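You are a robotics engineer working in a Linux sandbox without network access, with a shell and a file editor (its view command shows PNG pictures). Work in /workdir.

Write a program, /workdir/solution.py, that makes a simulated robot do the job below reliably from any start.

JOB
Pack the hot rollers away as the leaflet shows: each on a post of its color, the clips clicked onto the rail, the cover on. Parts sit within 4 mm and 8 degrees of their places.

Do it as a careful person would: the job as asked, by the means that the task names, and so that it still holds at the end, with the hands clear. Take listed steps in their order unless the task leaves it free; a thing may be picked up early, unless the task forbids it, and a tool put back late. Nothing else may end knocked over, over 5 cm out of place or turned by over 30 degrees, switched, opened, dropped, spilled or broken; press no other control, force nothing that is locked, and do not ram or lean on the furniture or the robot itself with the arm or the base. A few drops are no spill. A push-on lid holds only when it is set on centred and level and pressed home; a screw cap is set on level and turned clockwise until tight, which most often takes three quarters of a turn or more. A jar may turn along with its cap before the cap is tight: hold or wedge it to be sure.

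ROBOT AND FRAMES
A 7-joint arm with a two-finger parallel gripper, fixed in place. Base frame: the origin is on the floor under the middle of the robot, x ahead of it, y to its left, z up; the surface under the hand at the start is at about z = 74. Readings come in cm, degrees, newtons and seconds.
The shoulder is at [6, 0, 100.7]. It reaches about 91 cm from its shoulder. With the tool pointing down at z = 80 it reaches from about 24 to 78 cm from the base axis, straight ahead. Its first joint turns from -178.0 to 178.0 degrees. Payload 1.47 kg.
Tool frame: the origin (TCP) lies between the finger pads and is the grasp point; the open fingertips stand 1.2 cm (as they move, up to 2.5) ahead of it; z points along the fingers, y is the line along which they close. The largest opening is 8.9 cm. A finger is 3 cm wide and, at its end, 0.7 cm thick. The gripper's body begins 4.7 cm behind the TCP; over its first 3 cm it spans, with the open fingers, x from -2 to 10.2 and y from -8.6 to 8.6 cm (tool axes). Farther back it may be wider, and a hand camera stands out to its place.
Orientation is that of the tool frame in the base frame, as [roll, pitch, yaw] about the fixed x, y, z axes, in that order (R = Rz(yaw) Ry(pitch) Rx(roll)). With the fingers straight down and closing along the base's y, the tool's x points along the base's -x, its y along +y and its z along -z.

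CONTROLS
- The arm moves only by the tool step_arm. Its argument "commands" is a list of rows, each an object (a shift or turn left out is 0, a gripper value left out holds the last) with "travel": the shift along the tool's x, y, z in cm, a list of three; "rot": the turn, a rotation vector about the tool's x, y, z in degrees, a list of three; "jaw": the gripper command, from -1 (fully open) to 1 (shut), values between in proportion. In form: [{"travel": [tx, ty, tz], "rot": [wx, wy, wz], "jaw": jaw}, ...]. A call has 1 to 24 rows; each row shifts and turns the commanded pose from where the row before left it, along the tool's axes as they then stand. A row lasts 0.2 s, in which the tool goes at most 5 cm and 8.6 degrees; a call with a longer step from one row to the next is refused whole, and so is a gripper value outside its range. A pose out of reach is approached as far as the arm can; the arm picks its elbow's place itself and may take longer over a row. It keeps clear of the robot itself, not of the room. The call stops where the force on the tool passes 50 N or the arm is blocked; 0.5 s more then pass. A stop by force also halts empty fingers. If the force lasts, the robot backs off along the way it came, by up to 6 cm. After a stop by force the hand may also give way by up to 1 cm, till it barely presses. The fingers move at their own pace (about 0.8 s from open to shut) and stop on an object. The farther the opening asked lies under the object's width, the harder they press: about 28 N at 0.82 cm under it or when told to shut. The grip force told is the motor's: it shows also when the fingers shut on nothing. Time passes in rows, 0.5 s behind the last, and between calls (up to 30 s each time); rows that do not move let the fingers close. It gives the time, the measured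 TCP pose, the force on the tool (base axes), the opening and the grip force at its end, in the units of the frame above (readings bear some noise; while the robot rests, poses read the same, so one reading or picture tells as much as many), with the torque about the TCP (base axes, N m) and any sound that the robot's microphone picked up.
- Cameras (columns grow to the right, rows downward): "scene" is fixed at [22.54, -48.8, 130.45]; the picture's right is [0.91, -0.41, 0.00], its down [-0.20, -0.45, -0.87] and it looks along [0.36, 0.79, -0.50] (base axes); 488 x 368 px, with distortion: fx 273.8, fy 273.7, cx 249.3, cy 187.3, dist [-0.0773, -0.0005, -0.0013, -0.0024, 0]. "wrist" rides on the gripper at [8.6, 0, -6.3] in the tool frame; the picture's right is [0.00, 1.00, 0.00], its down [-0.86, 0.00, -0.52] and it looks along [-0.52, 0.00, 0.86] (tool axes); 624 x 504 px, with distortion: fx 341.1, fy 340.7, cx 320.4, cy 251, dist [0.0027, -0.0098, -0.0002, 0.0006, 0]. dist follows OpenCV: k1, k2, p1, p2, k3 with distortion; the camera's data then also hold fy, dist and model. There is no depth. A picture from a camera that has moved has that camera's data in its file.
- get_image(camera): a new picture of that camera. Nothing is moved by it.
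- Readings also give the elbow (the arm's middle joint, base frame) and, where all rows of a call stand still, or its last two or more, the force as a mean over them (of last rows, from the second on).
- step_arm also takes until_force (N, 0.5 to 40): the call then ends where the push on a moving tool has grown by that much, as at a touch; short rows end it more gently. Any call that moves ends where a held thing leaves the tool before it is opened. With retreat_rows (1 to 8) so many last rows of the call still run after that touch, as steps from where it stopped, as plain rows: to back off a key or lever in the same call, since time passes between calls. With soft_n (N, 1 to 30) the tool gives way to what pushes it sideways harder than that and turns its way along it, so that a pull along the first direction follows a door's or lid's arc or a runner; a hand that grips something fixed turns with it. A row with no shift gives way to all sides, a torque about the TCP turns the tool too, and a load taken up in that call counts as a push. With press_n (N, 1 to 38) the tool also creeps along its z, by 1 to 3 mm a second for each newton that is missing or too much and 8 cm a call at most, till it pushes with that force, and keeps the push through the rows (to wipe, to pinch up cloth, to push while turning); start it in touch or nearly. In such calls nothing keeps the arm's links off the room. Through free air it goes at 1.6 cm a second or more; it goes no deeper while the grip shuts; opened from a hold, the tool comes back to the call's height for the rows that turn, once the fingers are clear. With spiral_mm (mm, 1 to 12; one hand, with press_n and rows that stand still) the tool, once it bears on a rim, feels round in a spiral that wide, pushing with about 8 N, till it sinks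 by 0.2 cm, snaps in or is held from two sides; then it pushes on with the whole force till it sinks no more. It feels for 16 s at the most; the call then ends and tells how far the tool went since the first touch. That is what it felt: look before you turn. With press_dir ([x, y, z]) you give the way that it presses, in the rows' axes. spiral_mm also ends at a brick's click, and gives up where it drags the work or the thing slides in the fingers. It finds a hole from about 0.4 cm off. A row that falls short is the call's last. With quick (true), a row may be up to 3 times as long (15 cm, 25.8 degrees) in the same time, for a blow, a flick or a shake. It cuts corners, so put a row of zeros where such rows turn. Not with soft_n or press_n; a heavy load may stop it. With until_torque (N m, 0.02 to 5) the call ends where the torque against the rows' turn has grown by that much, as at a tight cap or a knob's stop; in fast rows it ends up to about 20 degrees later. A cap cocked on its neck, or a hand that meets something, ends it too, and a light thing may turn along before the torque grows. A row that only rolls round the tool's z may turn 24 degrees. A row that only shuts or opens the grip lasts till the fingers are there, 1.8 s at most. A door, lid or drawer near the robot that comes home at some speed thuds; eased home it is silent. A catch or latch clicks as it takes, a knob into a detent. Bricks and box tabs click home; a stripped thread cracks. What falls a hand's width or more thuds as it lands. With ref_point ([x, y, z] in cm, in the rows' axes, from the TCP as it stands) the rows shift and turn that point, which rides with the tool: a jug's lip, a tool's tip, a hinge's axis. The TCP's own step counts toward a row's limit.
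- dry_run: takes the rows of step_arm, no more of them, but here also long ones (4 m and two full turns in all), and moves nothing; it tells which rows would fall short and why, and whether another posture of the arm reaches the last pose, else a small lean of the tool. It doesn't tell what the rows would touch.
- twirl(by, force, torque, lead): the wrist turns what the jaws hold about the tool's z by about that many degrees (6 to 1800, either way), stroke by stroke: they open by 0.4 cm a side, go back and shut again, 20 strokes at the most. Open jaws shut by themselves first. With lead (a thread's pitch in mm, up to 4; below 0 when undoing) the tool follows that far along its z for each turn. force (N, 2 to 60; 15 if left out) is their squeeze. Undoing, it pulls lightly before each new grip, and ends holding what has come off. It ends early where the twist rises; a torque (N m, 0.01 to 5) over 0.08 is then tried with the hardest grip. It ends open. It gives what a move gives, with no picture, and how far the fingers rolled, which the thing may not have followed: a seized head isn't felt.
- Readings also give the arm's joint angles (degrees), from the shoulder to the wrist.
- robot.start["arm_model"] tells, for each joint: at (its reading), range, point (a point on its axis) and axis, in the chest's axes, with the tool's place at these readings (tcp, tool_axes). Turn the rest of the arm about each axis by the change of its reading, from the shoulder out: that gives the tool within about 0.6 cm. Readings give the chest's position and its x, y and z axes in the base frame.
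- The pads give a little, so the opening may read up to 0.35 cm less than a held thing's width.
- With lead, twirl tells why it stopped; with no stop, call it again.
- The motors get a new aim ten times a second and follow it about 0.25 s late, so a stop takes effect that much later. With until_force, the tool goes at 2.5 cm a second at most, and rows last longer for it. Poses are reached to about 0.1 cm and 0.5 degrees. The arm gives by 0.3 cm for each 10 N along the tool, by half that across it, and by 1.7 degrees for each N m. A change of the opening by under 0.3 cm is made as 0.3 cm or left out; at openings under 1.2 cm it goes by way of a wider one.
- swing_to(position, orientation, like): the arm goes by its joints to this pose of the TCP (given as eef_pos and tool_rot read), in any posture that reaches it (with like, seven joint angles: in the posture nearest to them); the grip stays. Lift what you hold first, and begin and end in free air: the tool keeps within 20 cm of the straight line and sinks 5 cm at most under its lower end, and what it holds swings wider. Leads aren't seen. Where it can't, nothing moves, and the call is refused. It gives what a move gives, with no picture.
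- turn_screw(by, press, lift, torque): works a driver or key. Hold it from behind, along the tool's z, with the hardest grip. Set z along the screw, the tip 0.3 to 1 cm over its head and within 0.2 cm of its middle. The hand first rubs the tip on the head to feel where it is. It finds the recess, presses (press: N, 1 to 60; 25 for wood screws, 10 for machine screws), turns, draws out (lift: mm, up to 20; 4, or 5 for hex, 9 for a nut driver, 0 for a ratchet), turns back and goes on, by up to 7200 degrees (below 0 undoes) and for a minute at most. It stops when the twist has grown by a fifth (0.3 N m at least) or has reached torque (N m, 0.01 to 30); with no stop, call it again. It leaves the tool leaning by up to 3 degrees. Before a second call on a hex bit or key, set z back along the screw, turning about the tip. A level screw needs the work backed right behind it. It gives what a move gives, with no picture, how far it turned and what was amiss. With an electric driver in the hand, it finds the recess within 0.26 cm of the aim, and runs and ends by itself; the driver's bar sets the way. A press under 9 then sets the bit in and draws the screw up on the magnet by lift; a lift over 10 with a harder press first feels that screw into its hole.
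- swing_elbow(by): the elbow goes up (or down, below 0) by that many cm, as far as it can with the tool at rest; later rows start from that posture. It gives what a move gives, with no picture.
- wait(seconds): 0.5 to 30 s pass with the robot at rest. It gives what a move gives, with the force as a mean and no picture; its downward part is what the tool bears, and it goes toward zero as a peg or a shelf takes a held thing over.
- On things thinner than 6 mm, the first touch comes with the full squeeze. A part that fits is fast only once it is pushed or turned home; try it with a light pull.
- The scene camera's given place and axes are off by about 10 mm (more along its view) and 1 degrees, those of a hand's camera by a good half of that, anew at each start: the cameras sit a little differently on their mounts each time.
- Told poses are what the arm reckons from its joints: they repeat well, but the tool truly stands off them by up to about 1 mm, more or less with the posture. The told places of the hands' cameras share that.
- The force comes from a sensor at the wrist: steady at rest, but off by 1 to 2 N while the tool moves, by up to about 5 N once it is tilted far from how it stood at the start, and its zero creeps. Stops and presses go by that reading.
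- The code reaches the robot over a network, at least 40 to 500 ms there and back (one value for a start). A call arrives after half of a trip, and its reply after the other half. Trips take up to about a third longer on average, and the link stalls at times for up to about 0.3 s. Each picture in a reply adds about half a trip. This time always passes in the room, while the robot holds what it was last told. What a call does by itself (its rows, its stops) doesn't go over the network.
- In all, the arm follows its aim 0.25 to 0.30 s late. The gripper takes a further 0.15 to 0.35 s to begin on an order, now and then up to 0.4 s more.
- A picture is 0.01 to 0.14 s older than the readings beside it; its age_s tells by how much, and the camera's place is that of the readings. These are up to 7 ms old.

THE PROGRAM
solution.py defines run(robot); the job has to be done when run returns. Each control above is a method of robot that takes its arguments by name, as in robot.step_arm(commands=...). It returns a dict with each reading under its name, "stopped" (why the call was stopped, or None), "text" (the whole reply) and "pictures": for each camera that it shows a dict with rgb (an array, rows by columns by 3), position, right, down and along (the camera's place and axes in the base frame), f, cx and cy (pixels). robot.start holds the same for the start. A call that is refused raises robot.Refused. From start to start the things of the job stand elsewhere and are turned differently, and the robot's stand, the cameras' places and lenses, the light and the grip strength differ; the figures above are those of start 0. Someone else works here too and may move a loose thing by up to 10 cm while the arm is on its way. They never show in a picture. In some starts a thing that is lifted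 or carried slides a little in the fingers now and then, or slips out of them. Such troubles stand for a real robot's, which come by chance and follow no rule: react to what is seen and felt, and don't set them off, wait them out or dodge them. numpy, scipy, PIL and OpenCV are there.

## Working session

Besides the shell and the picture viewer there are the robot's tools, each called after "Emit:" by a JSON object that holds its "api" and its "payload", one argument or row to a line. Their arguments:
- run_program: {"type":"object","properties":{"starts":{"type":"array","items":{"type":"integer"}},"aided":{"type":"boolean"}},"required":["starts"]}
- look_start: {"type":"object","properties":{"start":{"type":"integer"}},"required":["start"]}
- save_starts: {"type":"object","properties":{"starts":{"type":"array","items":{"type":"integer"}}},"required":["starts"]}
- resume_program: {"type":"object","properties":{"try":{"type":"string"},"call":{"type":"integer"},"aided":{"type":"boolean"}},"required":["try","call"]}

Start 0 reads:
clock: 0.0
eef_pos: [41.11, -14.19, 107.82]
tool_rot: [-179.9, 0.0, 180.0]
force: [0.0, 0.0, 0.0]
wrist_torque: [0.0, 0.0, 0.0]
width: 8.9
grip_force: 0.1
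joint angles: [-36.4, -19.9, 11.9, 118.2, 4.0, 81.3, 154.2]
elbow: [2.5, 3.91, 130.01]
chest position: [0.0, 0.02, 100.71]
chest axes: [[1.0, 0.0, 0.0], [0.0, 1.0, 0.0], [0.0, 0.0, 1.0]]
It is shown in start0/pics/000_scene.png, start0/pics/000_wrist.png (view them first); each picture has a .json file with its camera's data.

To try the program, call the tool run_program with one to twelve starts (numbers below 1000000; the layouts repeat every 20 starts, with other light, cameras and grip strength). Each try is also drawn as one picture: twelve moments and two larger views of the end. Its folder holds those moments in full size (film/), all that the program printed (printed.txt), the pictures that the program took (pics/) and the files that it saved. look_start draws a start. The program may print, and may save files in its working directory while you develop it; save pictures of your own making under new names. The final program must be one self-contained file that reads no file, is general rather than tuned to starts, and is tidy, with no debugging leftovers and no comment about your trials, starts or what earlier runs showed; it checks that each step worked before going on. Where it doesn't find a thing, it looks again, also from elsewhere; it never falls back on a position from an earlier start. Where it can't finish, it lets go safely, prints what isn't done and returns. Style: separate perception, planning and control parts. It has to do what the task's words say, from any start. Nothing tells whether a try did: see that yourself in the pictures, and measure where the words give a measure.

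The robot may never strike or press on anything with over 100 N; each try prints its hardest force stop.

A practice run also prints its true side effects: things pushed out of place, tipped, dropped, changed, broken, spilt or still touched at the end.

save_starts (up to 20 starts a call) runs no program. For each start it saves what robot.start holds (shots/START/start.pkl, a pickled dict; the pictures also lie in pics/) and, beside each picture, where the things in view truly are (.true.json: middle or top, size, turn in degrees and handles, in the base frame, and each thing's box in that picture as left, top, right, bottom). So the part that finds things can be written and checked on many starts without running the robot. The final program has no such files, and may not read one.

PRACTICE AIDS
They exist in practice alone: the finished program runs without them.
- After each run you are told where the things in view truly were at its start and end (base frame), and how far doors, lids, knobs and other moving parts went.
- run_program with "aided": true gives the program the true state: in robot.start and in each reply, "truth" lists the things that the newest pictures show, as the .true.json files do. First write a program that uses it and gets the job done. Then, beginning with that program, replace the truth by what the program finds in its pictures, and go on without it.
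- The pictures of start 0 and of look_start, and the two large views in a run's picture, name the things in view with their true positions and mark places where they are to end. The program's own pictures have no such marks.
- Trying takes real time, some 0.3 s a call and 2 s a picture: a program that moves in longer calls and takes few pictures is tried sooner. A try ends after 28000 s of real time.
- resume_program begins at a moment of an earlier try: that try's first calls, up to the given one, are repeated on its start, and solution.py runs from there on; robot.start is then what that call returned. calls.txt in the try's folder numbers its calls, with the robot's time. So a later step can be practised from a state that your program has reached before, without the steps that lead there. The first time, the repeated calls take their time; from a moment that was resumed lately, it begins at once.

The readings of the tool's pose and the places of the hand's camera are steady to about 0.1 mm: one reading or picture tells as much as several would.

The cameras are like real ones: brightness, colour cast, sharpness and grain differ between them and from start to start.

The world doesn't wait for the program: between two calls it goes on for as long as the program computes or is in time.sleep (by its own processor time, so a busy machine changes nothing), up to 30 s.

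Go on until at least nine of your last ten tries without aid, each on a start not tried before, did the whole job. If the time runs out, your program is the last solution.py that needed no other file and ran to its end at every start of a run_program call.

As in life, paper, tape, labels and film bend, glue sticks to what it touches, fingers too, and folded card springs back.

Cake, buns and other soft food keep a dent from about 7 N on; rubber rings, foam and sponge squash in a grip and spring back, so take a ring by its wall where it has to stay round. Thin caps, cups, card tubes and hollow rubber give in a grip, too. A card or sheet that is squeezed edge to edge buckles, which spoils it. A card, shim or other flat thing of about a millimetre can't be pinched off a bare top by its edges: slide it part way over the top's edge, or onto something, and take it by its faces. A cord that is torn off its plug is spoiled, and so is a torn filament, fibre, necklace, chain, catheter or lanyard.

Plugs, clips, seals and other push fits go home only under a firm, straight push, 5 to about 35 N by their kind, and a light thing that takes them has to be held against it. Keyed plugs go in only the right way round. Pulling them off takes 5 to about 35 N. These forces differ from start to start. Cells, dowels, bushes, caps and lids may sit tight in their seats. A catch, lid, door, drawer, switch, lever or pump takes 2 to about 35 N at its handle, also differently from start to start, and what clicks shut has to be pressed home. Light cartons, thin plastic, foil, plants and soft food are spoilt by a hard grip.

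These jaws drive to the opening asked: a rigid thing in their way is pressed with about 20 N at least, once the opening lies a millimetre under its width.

```bash
cd /workdir; ls -laR . | head -50; cat start0/pics/*.json; nproc; free -g; python3 -c "import cv2, scipy, numpy; print(cv2.__version__, scipy.__version__, numpy.__version__)"; pip list 2>/dev/null
```

```text
.:
total 16
drwxr-xr-x  4 agent agent 4096 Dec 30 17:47 .
drwxr-xr-x 22 root  root  4096 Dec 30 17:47 ..
drwxr-xr-x  2 agent agent 4096 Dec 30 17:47 pics
drwxr-xr-x  3 agent agent 4096 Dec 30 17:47 start0

./pics:
total 8
drwxr-xr-x 2 agent agent 4096 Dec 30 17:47 .
drwxr-xr-x 4 agent agent 4096 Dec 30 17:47 ..

./start0:
total 12
drwxr-xr-x 3 agent agent 4096 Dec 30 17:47 .
drwxr-xr-x 4 agent agent 4096 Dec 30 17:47 ..
drwxr-xr-x 2 agent agent 4096 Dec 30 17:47 pics

./start0/pics:
total 648
drwxr-xr-x 2 agent agent   4096 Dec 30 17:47 .
drwxr-xr-x 3 agent agent   4096 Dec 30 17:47 ..
-rw-r--r-- 1 agent agent    277 Jan  1  1970 000_scene.json
-rw-r--r-- 1 agent agent 266882 Jan  1  1970 000_scene.png
-rw-r--r-- 1 agent agent    273 Jan  1  1970 000_wrist.json
-rw-r--r-- 1 agent agent 375468 Jan  1  1970 000_wrist.png
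{"position": [22.54, -48.8, 130.45], "right": [0.9114, -0.4116, 0.0], "down": [-0.2038, -0.4514, -0.8687], "along": [0.3575, 0.7918, -0.4953], "f": 273.8, "cx": 249.3, "cy": 187.3, "fy": 273.7, "dist": [-0.0773, -0.0005, -0.0013, -0.0024, 0], "model": "radial", "age_s": 0.048}{"position": [32.5, -14.22, 114.08], "right": [0.0018, 1.0, 0.0006], "down": [0.8561, -0.0019, 0.5168], "along": [0.5168, -0.0005, -0.8561], "f": 341.1, "cx": 320.4, "cy": 251.0, "fy": 340.7, "dist": [0.0027, -0.0098, -0.0002, 0.0006, 0], "model": "radial", "age_s": 0.021}2
               total        used        free      shared  buff/cache   available
Mem:               3           0           3           0           0           3
Swap:              0           0           0
4.12.0 1.16.1 2.3.5
```

View /workdir/start0/pics/000_scene.png

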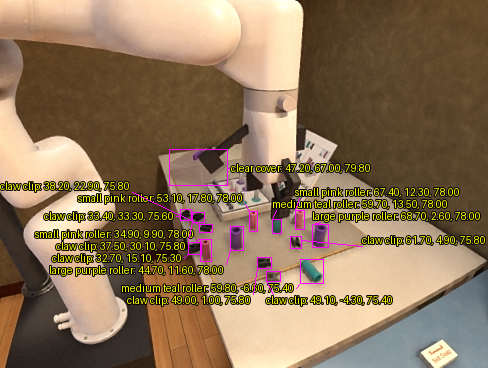

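View /workdir/start0/pics/000_wrist.png

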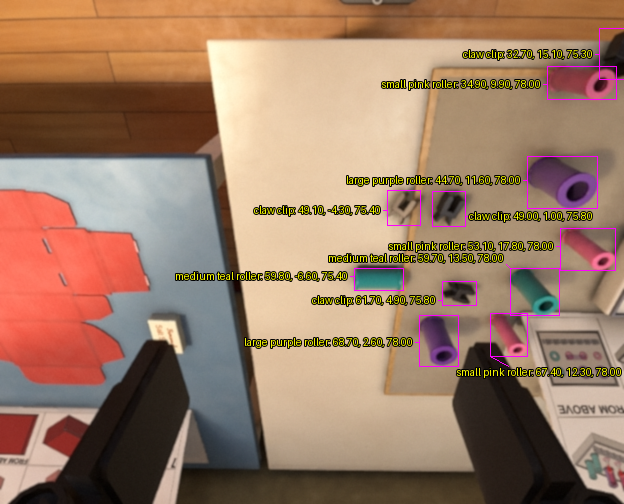

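Emit:
{"api": "save_starts", "payload": {
  "starts": [0,1,2,3,4,5,6,7,8,9,10,11,12,13,14,15,16,17,18,19]
}}

```text
shots/0: start.pkl, pics/000_scene.true.json, pics/000_wrist.true.json
shots/1: start.pkl, pics/000_scene.true.json, pics/000_wrist.true.json
shots/2: start.pkl, pics/000_scene.true.json, pics/000_wrist.true.json
shots/3: start.pkl, pics/000_scene.true.json, pics/000_wrist.true.json
shots/4: start.pkl, pics/000_scene.true.json, pics/000_wrist.true.json
shots/5: start.pkl, pics/000_scene.true.json, pics/000_wrist.true.json
shots/6: start.pkl, pics/000_scene.true.json, pics/000_wrist.true.json
shots/7: start.pkl, pics/000_scene.true.json, pics/000_wrist.true.json
shots/8: start.pkl, pics/000_scene.true.json, pics/000_wrist.true.json
shots/9: start.pkl, pics/000_scene.true.json, pics/000_wrist.true.json
shots/10: start.pkl, pics/000_scene.true.json, pics/000_wrist.true.json
shots/11: start.pkl, pics/000_scene.true.json, pics/000_wrist.true.json
shots/12: start.pkl, pics/000_scene.true.json, pics/000_wrist.true.json
shots/13: start.pkl, pics/000_scene.true.json, pics/000_wrist.true.json
shots/14: start.pkl, pics/000_scene.true.json, pics/000_wrist.true.json
shots/15: start.pkl, pics/000_scene.true.json, pics/000_wrist.true.json
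shots/16: start.pkl, pics/000_scene.true.json, pics/000_wrist.true.json
shots/17: start.pkl, pics/000_scene.true.json, pics/000_wrist.true.json
shots/18: start.pkl, pics/000_scene.true.json, pics/000_wrist.true.json
shots/19: start.pkl, pics/000_scene.true.json, pics/000_wrist.true.json
```

```bash
cd /workdir; ls -R shots/0; cat shots/0/pics/000_scene.true.json; echo; cat shots/0/pics/000_wrist.true.json; python3 -c "
import pickle
s=pickle.load(open('shots/0/start.pkl','rb'))
for k,v in s.items():
    if k=='pictures':
        for c,p in v.items(): print(c,{a:(b if a!='rgb' else b.shape) for a,b in p.items()})
    else: print(k,v)
"
```

```text
shots/0:
pics
start.pkl

shots/0/pics:
000_scene.json
000_scene.png
000_scene.true.json
000_wrist.json
000_wrist.png
000_wrist.true.json
{"time_s": 0.0, "things": [{"name": "large purple roller", "centre": [68.7, 2.6, 78.0], "size": [3.7, 3.5, 6.2], "yaw": -112.0, "tilt": 0, "foot_top_z": [74.9, 81.1], "box": [312, 224, 328, 247]}, {"name": "large purple roller", "centre": [44.7, 11.6, 78.0], "size": [3.7, 3.5, 6.2], "yaw": -42.0, "tilt": 0, "foot_top_z": [74.9, 81.1], "box": [230, 226, 243, 250]}, {"name": "medium teal roller", "centre": [59.8, -6.6, 75.4], "size": [3.0, 2.9, 6.2], "yaw": 0.0, "tilt": 90, "foot_top_z": [73.4, 77.5], "box": [300, 259, 323, 283]}, {"name": "medium teal roller", "centre": [59.7, 13.5, 78.0], "size": [3.0, 2.9, 6.2], "yaw": 48.0, "tilt": 0, "foot_top_z": [74.9, 81.1], "box": [272, 219, 281, 233]}, {"name": "small pink roller", "centre": [34.9, 9.9, 78.0], "size": [2.3, 2.2, 6.2], "yaw": 155.0, "tilt": 0, "foot_top_z": [74.9, 81.1], "box": [200, 239, 211, 261]}, {"name": "small pink roller", "centre": [67.4, 12.3, 78.0], "size": [2.3, 2.2, 6.2], "yaw": -180.0, "tilt": 0, "foot_top_z": [74.9, 81.1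], "box": [295, 210, 304, 229]}, {"name": "small pink roller", "centre": [53.1, 17.8, 78.0], "size": [2.3, 2.2, 6.2], "yaw": -150.0, "tilt": 0, "foot_top_z": [74.9, 81.1], "box": [249, 211, 257, 231]}, {"name": "clear cover", "centre": [47.2, 67.0, 79.8], "size": [21.6, 17.6, 9.8], "yaw": 42.0, "tilt": 0, "foot_top_z": [74.9, 84.7], "box": [169, 149, 227, 185]}, {"name": "claw clip", "centre": [33.4, 33.3, 75.6], "size": [1.8, 2.3, 3.6], "yaw": 180.0, "tilt": 119, "foot_top_z": [73.8, 77.3], "box": [180, 209, 191, 220]}, {"name": "claw clip", "centre": [37.5, 30.1, 75.8], "size": [1.8, 2.3, 3.6], "yaw": 20.0, "tilt": 90, "foot_top_z": [74.9, 76.7], "box": [192, 212, 204, 222]}, {"name": "claw clip", "centre": [49.1, -4.3, 75.4], "size": [1.8, 2.3, 3.6], "yaw": -112.0, "tilt": 93, "foot_top_z": [73.9, 76.8], "box": [266, 271, 280, 281]}, {"name": "claw clip", "centre": [49.0, 1.0, 75.8], "size": [1.8, 2.3, 3.6], "yaw": -19.0, "tilt": 90, "foot_top_z": [74.9, 76.7], "box": [257, 257, 271, 268]}, {"name": "claw clip", "centre": [61.7, 4.9, 75.8], "size": [1.8, 2.3, 3.6], "yaw": -108.0, "tilt": 90, "foot_top_z": [74.9, 76.7], "box": [290, 236, 301, 248]}, {"name": "claw clip", "centre": [32.7, 15.1, 75.3], "size": [1.8, 2.3, 3.6], "yaw": 180.0, "tilt": 75, "foot_top_z": [73.8, 76.7], "box": [188, 242, 201, 254]}, {"name": "claw clip", "centre": [38.2, 22.9, 75.8], "size": [1.8, 2.3, 3.6], "yaw": 149.0, "tilt": 90, "foot_top_z": [74.9, 76.7], "box": [199, 224, 212, 232]}]}
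{"time_s": 0.0, "things": [{"name": "large purple roller", "centre": [68.7, 2.6, 78.0], "size": [3.7, 3.5, 6.2], "yaw": -112.0, "tilt": 0, "foot_top_z": [74.9, 81.1], "box": [419, 315, 458, 366]}, {"name": "large purple roller", "centre": [44.7, 11.6, 78.0], "size": [3.7, 3.5, 6.2], "yaw": -42.0, "tilt": 0, "foot_top_z": [74.9, 81.1], "box": [527, 156, 597, 208]}, {"name": "medium teal roller", "centre": [59.8, -6.6, 75.4], "size": [3.0, 2.9, 6.2], "yaw": 0.0, "tilt": 90, "foot_top_z": [73.4, 77.5], "box": [354, 268, 403, 290]}, {"name": "medium teal roller", "centre": [59.7, 13.5, 78.0], "size": [3.0, 2.9, 6.2], "yaw": 48.0, "tilt": 0, "foot_top_z": [74.9, 81.1], "box": [510, 268, 559, 315]}, {"name": "small pink roller", "centre": [34.9, 9.9, 78.0], "size": [2.3, 2.2, 6.2], "yaw": 155.0, "tilt": 0, "foot_top_z": [74.9, 81.1], "box": [547, 66, 616, 99]}, {"name": "small pink roller", "centre": [67.4, 12.3, 78.0], "size": [2.3, 2.2, 6.2], "yaw": -180.0, "tilt": 0, "foot_top_z": [74.9, 81.1], "box": [490, 313, 527, 356]}, {"name": "small pink roller", "centre": [53.1, 17.8, 78.0], "size": [2.3, 2.2, 6.2], "yaw": -150.0, "tilt": 0, "foot_top_z": [74.9, 81.1], "box": [560, 228, 615, 270]}, {"name": "clear cover", "centre": [47.2, 67.0, 79.8], "size": [21.6, 17.6, 9.8], "yaw": 42.0, "tilt": 0, "foot_top_z": [74.9, 84.7]}, {"name": "claw clip", "centre": [33.4, 33.3, 75.6], "size": [1.8, 2.3, 3.6], "yaw": 180.0, "tilt": 119, "foot_top_z": [73.8, 77.3]}, {"name": "claw clip", "centre": [37.5, 30.1, 75.8], "size": [1.8, 2.3, 3.6], "yaw": 20.0, "tilt": 90, "foot_top_z": [74.9, 76.7]}, {"name": "claw clip", "centre": [49.1, -4.3, 75.4], "size": [1.8, 2.3, 3.6], "yaw": -112.0, "tilt": 93, "foot_top_z": [73.9, 76.8], "box": [387, 190, 420, 225]}, {"name": "claw clip", "centre": [49.0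, 1.0, 75.8], "size": [1.8, 2.3, 3.6], "yaw": -19.0, "tilt": 90, "foot_top_z": [74.9, 76.7], "box": [432, 191, 465, 226]}, {"name": "claw clip", "centre": [61.7, 4.9, 75.8], "size": [1.8, 2.3, 3.6], "yaw": -108.0, "tilt": 90, "foot_top_z": [74.9, 76.7], "box": [442, 281, 476, 305]}, {"name": "claw clip", "centre": [32.7, 15.1, 75.3], "size": [1.8, 2.3, 3.6], "yaw": 180.0, "tilt": 75, "foot_top_z": [73.8, 76.7], "box": [599, 28, 646, 79]}, {"name": "claw clip", "centre": [38.2, 22.9, 75.8], "size": [1.8, 2.3, 3.6], "yaw": 149.0, "tilt": 90, "foot_top_z": [74.9, 76.7]}]}stopped None
text clock: 0.0
eef_pos: [41.11, -14.19, 107.82]
tool_rot: [-179.9, 0.0, 180.0]
force: [0.0, 0.0, 0.0]
wrist_torque: [0.0, 0.0, 0.0]
width: 8.9
grip_force: 0.1
joint angles: [-36.4, -19.9, 11.9, 118.2, 4.0, 81.3, 154.2]
elbow: [2.5, 3.91, 130.01]
chest position: [0.0, 0.02, 100.71]
chest axes: [[1.0, 0.0, 0.0], [0.0, 1.0, 0.0], [0.0, 0.0, 1.0]]
clock 0.0
eef_pos [41.11, -14.19, 107.82]
tool_rot [-179.9, 0.0, 180.0]
force [0.0, 0.0, 0.0]
wrist_torque [0.0, 0.0, 0.0]
width 8.9
grip_force 0.1
joint angles [-36.4, -19.9, 11.9, 118.2, 4.0, 81.3, 154.2]
elbow [2.5, 3.91, 130.01]
chest position [0.0, 0.02, 100.71]
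chest axes [[1.0, 0.0, 0.0], [0.0, 1.0, 0.0], [0.0, 0.0, 1.0]]
scene {'position': array([ 22.54, -48.8 , 130.45]), 'right': array([ 0.9114, -0.4116,  0.    ]), 'down': array([-0.2038, -0.4514, -0.8687]), 'along': array([ 0.3575,  0.7918, -0.4953]), 'f': 273.8, 'cx': 249.3, 'cy': 187.3, 'fy': 273.7, 'dist': array([-0.0773, -0.0005, -0.0013, -0.0024,  0.    ]), 'model': 'radial', 'age_s': 0.048, 'rgb': (368, 488, 3)}
wrist {'position': array([ 32.5 , -14.22, 114.08]), 'right': array([1.8e-03, 1.0e+00, 6.0e-04]), 'down': array([ 0.8561, -0.0019,  0.5168]), 'along': array([ 5.168e-01, -5.000e-04, -8.561e-01]), 'f': 341.1, 'cx': 320.4, 'cy': 251.0, 'fy': 340.7, 'dist': array([ 0.0027, -0.0098, -0.0002,  0.0006,  0.    ]), 'model': 'radial', 'age_s': 0.021, 'rgb': (504, 624, 3)}
arm_model {'at': [-36.42, -19.91, 11.9, 118.17, 4.0, 81.33, 154.18], 'range': [[-175.0, 175.0], [-116.0, 118.0], [-175.0, 175.0], [-3.0, 181.0], [-175.0, 175.0], [-95.0, 178.0], [-175.0, 175.0]], 'point': [[6.0, 0.0, 0.0], [6.0, 0.0, 0.0], [-2.03, 5.92, 27.55], [2.5, 3.93, 29.3], [34.27, -10.84, 31.8], [34.27, -10.84, 31.8], [41.11, -14.16, 22.1]], 'axis': [[0.0, 0.0, 1.0], [0.5937, 0.8047, 0.0], [-0.274, 0.2022, 0.9402], [0.425, 0.9025, -0.0702], [0.8899, -0.4307, -0.1502], [0.4355, 0.9002, -0.0012], [0.0, -0.0014, -1.0]], 'slides': [False, False, False, False, False, False, False], 'tcp': [41.11, -14.18, 7.12], 'tool_axes': [[-1.0, 0.0, 0.0], [0.0, 1.0, -0.0014], [0.0, -0.0014, -1.0]]}
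```

```bash
cd /workdir; cat > mont.py <<'E'
import sys,cv2,numpy as np
def mont(ims,cols):
    h=max(i.shape[0] for i in ims); w=max(i.shape[1] for i in ims)
    rows=(len(ims)+cols-1)//cols
    o=np.zeros((rows*h,cols*w,3),np.uint8)
    for k,i in enumerate(ims):
        o[k//cols*h:k//cols*h+i.shape[0],k%cols*w:k%cols*w+i.shape[1]]=i
    return o
E
python3 -c "
from mont import *
import os
os.makedirs('v',exist_ok=True)
for c in ['scene','wrist']:
  for b in range(2):
    ims=[]
    for s in range(b*10,b*10+10):
        i=cv2.imread(f'shots/{s}/pics/000_{c}.png'); cv2.putText(i,str(s),(5,20),0,0.7,(0,255,255),2); ims.append(i)
    cv2.imwrite(f'v/{c}{b}.png',mont(ims,4))
"
python3 -c "
import json,pickle,collections
for s in range(20):
    t=json.load(open(f'shots/{s}/pics/000_scene.true.json'))['things']
    st=pickle.load(open(f'shots/{s}/start.pkl','rb'))
    print(s,st['eef_pos'],st['tool_rot'],st['chest position'],st['pictures']['scene']['position'],st['pictures']['wrist']['f'],st['pictures']['wrist']['rgb'].shape)
    for x in t: print('   ',x['name'],x['centre'],x['size'],x['yaw'],x['tilt'],x['foot_top_z'], [ (k,v) for k,v in x.items() if k not in ('name','centre','size','yaw','tilt','foot_top_z','box')] or '')
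" > truth.txt; head -100 truth.txt
```

```text
0 [41.11, -14.19, 107.82] [-179.9, 0.0, 180.0] [0.0, 0.02, 100.71] [ 22.54 -48.8  130.45] 341.1 (504, 624, 3)
    large purple roller [68.7, 2.6, 78.0] [3.7, 3.5, 6.2] -112.0 0 [74.9, 81.1] 
    large purple roller [44.7, 11.6, 78.0] [3.7, 3.5, 6.2] -42.0 0 [74.9, 81.1] 
    medium teal roller [59.8, -6.6, 75.4] [3.0, 2.9, 6.2] 0.0 90 [73.4, 77.5] 
    medium teal roller [59.7, 13.5, 78.0] [3.0, 2.9, 6.2] 48.0 0 [74.9, 81.1] 
    small pink roller [34.9, 9.9, 78.0] [2.3, 2.2, 6.2] 155.0 0 [74.9, 81.1] 
    small pink roller [67.4, 12.3, 78.0] [2.3, 2.2, 6.2] -180.0 0 [74.9, 81.1] 
    small pink roller [53.1, 17.8, 78.0] [2.3, 2.2, 6.2] -150.0 0 [74.9, 81.1] 
    clear cover [47.2, 67.0, 79.8] [21.6, 17.6, 9.8] 42.0 0 [74.9, 84.7] 
    claw clip [33.4, 33.3, 75.6] [1.8, 2.3, 3.6] 180.0 119 [73.8, 77.3] 
    claw clip [37.5, 30.1, 75.8] [1.8, 2.3, 3.6] 20.0 90 [74.9, 76.7] 
    claw clip [49.1, -4.3, 75.4] [1.8, 2.3, 3.6] -112.0 93 [73.9, 76.8] 
    claw clip [49.0, 1.0, 75.8] [1.8, 2.3, 3.6] -19.0 90 [74.9, 76.7] 
    claw clip [61.7, 4.9, 75.8] [1.8, 2.3, 3.6] -108.0 90 [74.9, 76.7] 
    claw clip [32.7, 15.1, 75.3] [1.8, 2.3, 3.6] 180.0 75 [73.8, 76.7] 
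    claw clip [38.2, 22.9, 75.8] [1.8, 2.3, 3.6] 149.0 90 [74.9, 76.7] 
1 [28.46, 40.24, 108.41] [-179.9, 0.0, -180.0] [0.01, -0.01, 100.71] [ 40.42 -48.91 146.24] 341.1 (504, 624, 3)
    large purple roller [72.8, 3.8, 78.0] [3.7, 3.5, 6.2] -121.0 0 [74.9, 81.1] 
    large purple roller [43.9, 12.3, 78.0] [3.7, 3.5, 6.2] 85.0 0 [74.9, 81.1] 
    medium teal roller [61.0, 14.9, 78.0] [3.0, 2.9, 6.2] -179.0 0 [74.9, 81.1] 
    medium teal roller [65.7, -4.7, 78.0] [3.0, 2.9, 6.2] 33.0 0 [74.9, 81.1] 
    small pink roller [40.6, 6.0, 78.0] [2.3, 2.2, 6.2] -86.0 0 [74.9, 81.1] 
    small pink roller [59.4, 0.8, 78.0] [2.3, 2.2, 6.2] 109.0 0 [74.9, 81.1] 
    small pink roller [55.1, 12.6, 78.0] [2.3, 2.2, 6.2] -110.0 0 [74.9, 81.1] 
    clear cover [57.4, 63.8, 79.8] [21.6, 17.6, 9.8] 74.0 0 [74.9, 84.7] 
    claw clip [43.7, 28.2, 75.8] [1.8, 2.3, 3.6] -157.0 90 [74.9, 76.7] 
    claw clip [46.3, 47.5, 75.8] [1.8, 2.3, 3.6] -169.0 90 [74.9, 76.7] 
    claw clip [51.2, -6.1, 75.8] [1.8, 2.3, 3.6] -177.0 90 [74.9, 76.7] 
    claw clip [37.8, 30.2, 75.4] [1.8, 2.3, 3.6] -138.0 92 [73.9, 76.8] 
    claw clip [43.3, 18.9, 75.8] [1.8, 2.3, 3.6] -144.0 90 [74.9, 76.7] 
    claw clip [42.2, -4.6, 75.8] [1.8, 2.3, 3.6] 2.0 90 [74.9, 76.7] 
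    claw clip [56.0, -7.9, 75.8] [1.8, 2.3, 3.6] -81.0 90 [74.9, 76.7] 
    roller heater [59.0, 31.0, 79.1] [23.2, 19.2, 8.4] -90.0 0 [74.9, 83.3] 
2 [35.79, -12.58, 110.09] [-180.0, 0.0, -179.9] [-0.0, 0.0, 100.69] [ 22.47 -49.5  145.86] 341.1 (504, 624, 3)
    large purple roller [54.0, -56.3, 78.0] [3.7, 3.5, 6.2] 165.0 0 [74.9, 81.1] 
    large purple roller [50.6, -48.3, 78.0] [3.7, 3.5, 6.2] -96.0 0 [74.9, 81.1] 
    medium teal roller [37.4, -41.9, 78.0] [3.0, 2.9, 6.2] -132.0 0 [74.9, 81.1] 
    medium teal roller [45.2, -40.7, 78.0] [3.0, 2.9, 6.2] -86.0 0 [74.9, 81.1] 
    small pink roller [25.1, -48.6, 78.0] [2.3, 2.2, 6.2] 69.0 0 [74.9, 81.1] 
    small pink roller [30.2, -30.9, 78.0] [2.3, 2.2, 6.2] -110.0 0 [74.9, 81.1] 
    small pink roller [57.9, -44.7, 78.0] [2.3, 2.2, 6.2] -102.0 0 [74.9, 81.1] 
    clear cover [44.3, 14.9, 79.8] [21.6, 17.6, 9.8] 180.0 0 [74.9, 84.7] 
    claw clip [28.7, -15.7, 75.8] [1.8, 2.3, 3.6] 32.0 90 [74.9, 76.7] 
    claw clip [26.6, -59.2, 75.3] [1.8, 2.3, 3.6] -91.0 92 [73.9, 76.7] 
    claw clip [31.6, -55.4, 75.8] [1.8, 2.3, 3.6] -152.0 90 [74.9, 76.7] 
    claw clip [47.1, -56.2, 75.8] [1.8, 2.3, 3.6] -45.0 90 [74.9, 76.7] 
    claw clip [32.1, -47.0, 75.8] [1.8, 2.3, 3.6] 154.0 90 [74.9, 76.7] 
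    claw clip [24.7, -33.9, 75.8] [1.8, 2.3, 3.6] 145.0 90 [74.9, 76.7] 
    claw clip [27.3, -22.1, 75.8] [1.8, 2.3, 3.6] 94.0 90 [74.9, 76.7] 
    roller heater [44.0, -19.0, 79.1] [23.2, 19.2, 8.4] -90.0 0 [74.9, 83.3] 
3 [20.55, 43.69, 107.3] [-179.9, 0.0, -179.8] [-0.01, 0.01, 100.7] [ 39.79  49.6  145.76] 341.1 (504, 624, 3)
    large purple roller [39.0, 42.6, 78.0] [3.7, 3.5, 6.2] 160.0 0 [74.9, 81.1] 
    large purple roller [44.0, 8.0, 78.0] [3.7, 3.5, 6.2] 64.0 0 [74.9, 81.1] 
    medium teal roller [63.3, 3.5, 75.4] [3.0, 2.9, 6.2] 7.0 90 [73.4, 77.5] 
    medium teal roller [64.1, 17.4, 78.0] [3.0, 2.9, 6.2] 79.0 0 [74.9, 81.1] 
    small pink roller [49.3, 7.4, 78.0] [2.3, 2.2, 6.2] -12.0 0 [74.9, 81.1] 
    small pink roller [70.6, 21.1, 78.0] [2.3, 2.2, 6.2] -10.0 0 [74.9, 81.1] 
    small pink roller [66.8, 9.1, 78.0] [2.3, 2.2, 6.2] 32.0 0 [74.9, 81.1] 
    clear cover [42.0, 70.6, 79.8] [21.6, 17.6, 9.8] -92.0 0 [74.9, 84.7] 
    claw clip [36.7, 49.8, 75.8] [1.8, 2.3, 3.6] 150.0 90 [74.9, 76.7] 
    claw clip [36.1, 31.4, 75.8] [1.8, 2.3, 3.6] 166.0 90 [74.9, 76.7] 
    claw clip [54.9, 11.7, 75.8] [1.8, 2.3, 3.6] -74.0 90 [74.9, 76.7] 
    claw clip [44.7, 31.4, 75.8] [1.8, 2.3, 3.6] 34.0 90 [74.9, 76.7] 
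    claw clip [57.0, 23.8, 75.8] [1.8, 2.3, 3.6] -153.0 90 [74.9, 76.7] 
    claw clip [34.9, 11.8, 75.8] [1.8, 2.3, 3.6] 121.0 90 [74.9, 76.7] 
    claw clip [37.6, 36.1, 75.8] [1.8, 2.3, 3.6] -92.0 90 [74.9, 76.7] 
4 [14.91, 39.63, 110.77] [180.0, 0.0, 179.8] [0.01, 0.0, 100.7] [ 39.33  64.78 129.87] 341.1 (504, 624, 3)
    large purple roller [63.7, 47.4, 75.8] [3.7, 3.5, 6.2] 94.0 90 [73.2, 78.3] 
    large purple roller [51.1, 44.8, 78.0] [3.7, 3.5, 6.2] 175.0 0 [74.9, 81.1] 
    medium teal roller [46.9, 65.9, 78.0] [3.0, 2.9, 6.2] 78.0 0 [74.9, 81.1] 
    medium teal roller [35.4, 53.7, 78.0] [3.0, 2.9, 6.2] -165.0 0 [74.9, 81.1] 
    small pink roller [50.5, 59.8, 78.0] [2.3, 2.2, 6.2] 52.0 0 [74.9, 81.1] 
    small pink roller [42.0, 39.4, 78.0] [2.3, 2.2, 6.2] 104.0 0 [74.9, 81.1] 
    small pink roller [33.2, 34.6, 78.0] [2.3, 2.2, 6.2] -22.0 0 [74.9, 81.1] 
    clear cover [-11.7, 40.1, 79.8] [21.6, 17.6, 9.8] 104.0 0 [74.9, 84.7] 
    claw clip [45.6, 56.8, 75.8] [1.8, 2.3, 3.6] 160.0 90 [74.9, 76.7] 
    claw clip [44.4, 33.5, 75.8] [1.8, 2.3, 3.6] -3.0 90 [74.9, 76.7] 
    claw clip [20.3, 29.9, 75.8] [1.8, 2.3, 3.6] -77.0 90 [74.9, 76.7] 
    claw clip [59.4, 54.8, 75.3] [1.8, 2.3, 3.6] -8.0 78 [74.0, 76.7] 
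    claw clip [48.0, 37.8, 75.8] [1.8, 2.3, 3.6] 21.0 90 [74.9, 76.7] 
    claw clip [41.4, 58.0, 75.8] [1.8, 2.3, 3.6] -69.0 90 [74.9, 76.7] 
    claw clip [47.4, 27.8, 75.3] [1.8, 2.3, 3.6] -89.0 92 [73.9, 76.7] 
    roller heater [19.0, 49.0, 79.1] [23.2, 19.2, 8.4] 0.0 0 [74.9, 83.3] 
5 [27.02, 36.75, 110.99] [180.0, 0.0, -180.0] [-0.0, 0.02, 100.7] [  5.25  64.09 130.02] 341.1 (504, 624, 3)
    large purple roller [54.4, 54.5, 78.0] [3.7, 3.5, 6.2] -152.0 0 [74.9, 81.1] 
    large purple roller [37.1, 51.5, 78.0] [3.7, 3.5, 6.2] -163.0 0 [74.9, 81.1] 
    medium teal roller [42.0, 29.8, 78.0] [3.0, 2.9, 6.2] -36.0 0 [74.9, 81.1] 
    medium teal roller [13.9, 29.6, 78.0] [3.0, 2.9, 6.2] 146.0 0 [74.9, 81.1] 
    small pink roller [55.0, 43.5, 78.0] [2.3, 2.2, 6.2] -150.0 0 [74.9, 81.1] 
    small pink roller [35.7, 44.5, 78.0] [2.3, 2.2, 6.2] -82.0 0 [74.9, 81.1] 
    small pink roller [49.5, 41.1, 78.0] [2.3, 2.2, 6.2] -122.0 0 [74.9, 81.1] 
    clear cover [-11.2, 44.2, 79.8] [21.6, 17.6, 9.8] -10.0 0 [74.9, 84.7] 
    claw clip [24.0, 32.7, 75.8] [1.8, 2.3, 3.6] 137.0 90 [74.9, 76.7] 
    claw clip [46.9, 52.0, 75.8] [1.8, 2.3, 3.6] -61.0 90 [74.9, 76.7] 
    claw clip [42.7, 40.8, 75.8] [1.8, 2.3, 3.6] -34.0 90 [74.9, 76.7] 
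    claw clip [29.1, 30.3, 75.8] [1.8, 2.3, 3.6] 52.0 90 [74.9, 76.7] 
    claw clip [33.1, 30.9, 75.8] [1.8, 2.3, 3.6] 84.0 90 [74.9, 76.7] 
    claw clip [49.7, 35.8, 75.8] [1.8, 2.3, 3.6] -176.0 90 [74.9, 76.7] 
    claw clip [52.7, 61.8, 75.8] [1.8, 2.3, 3.6] -38.0 90 [74.9, 76.7] 
    roller heater [19.0, 49.0, 79.1] [23.2, 19.2, 8.4] 0.0 0 [74.9, 83.3] Traceback (most recent call last):
  File "<string>", line 7, in <module>
    for x in t: print('   ',x['name'],x['centre'],x['size'],x['yaw'],x['tilt'],x['foot_top_z'], [ (k,v) for k,v in x.items() if k not in ('name','centre','size','yaw','tilt','foot_top_z','box')] or '')
                                                  ~^^^^^^^^
KeyError: 'size'
```

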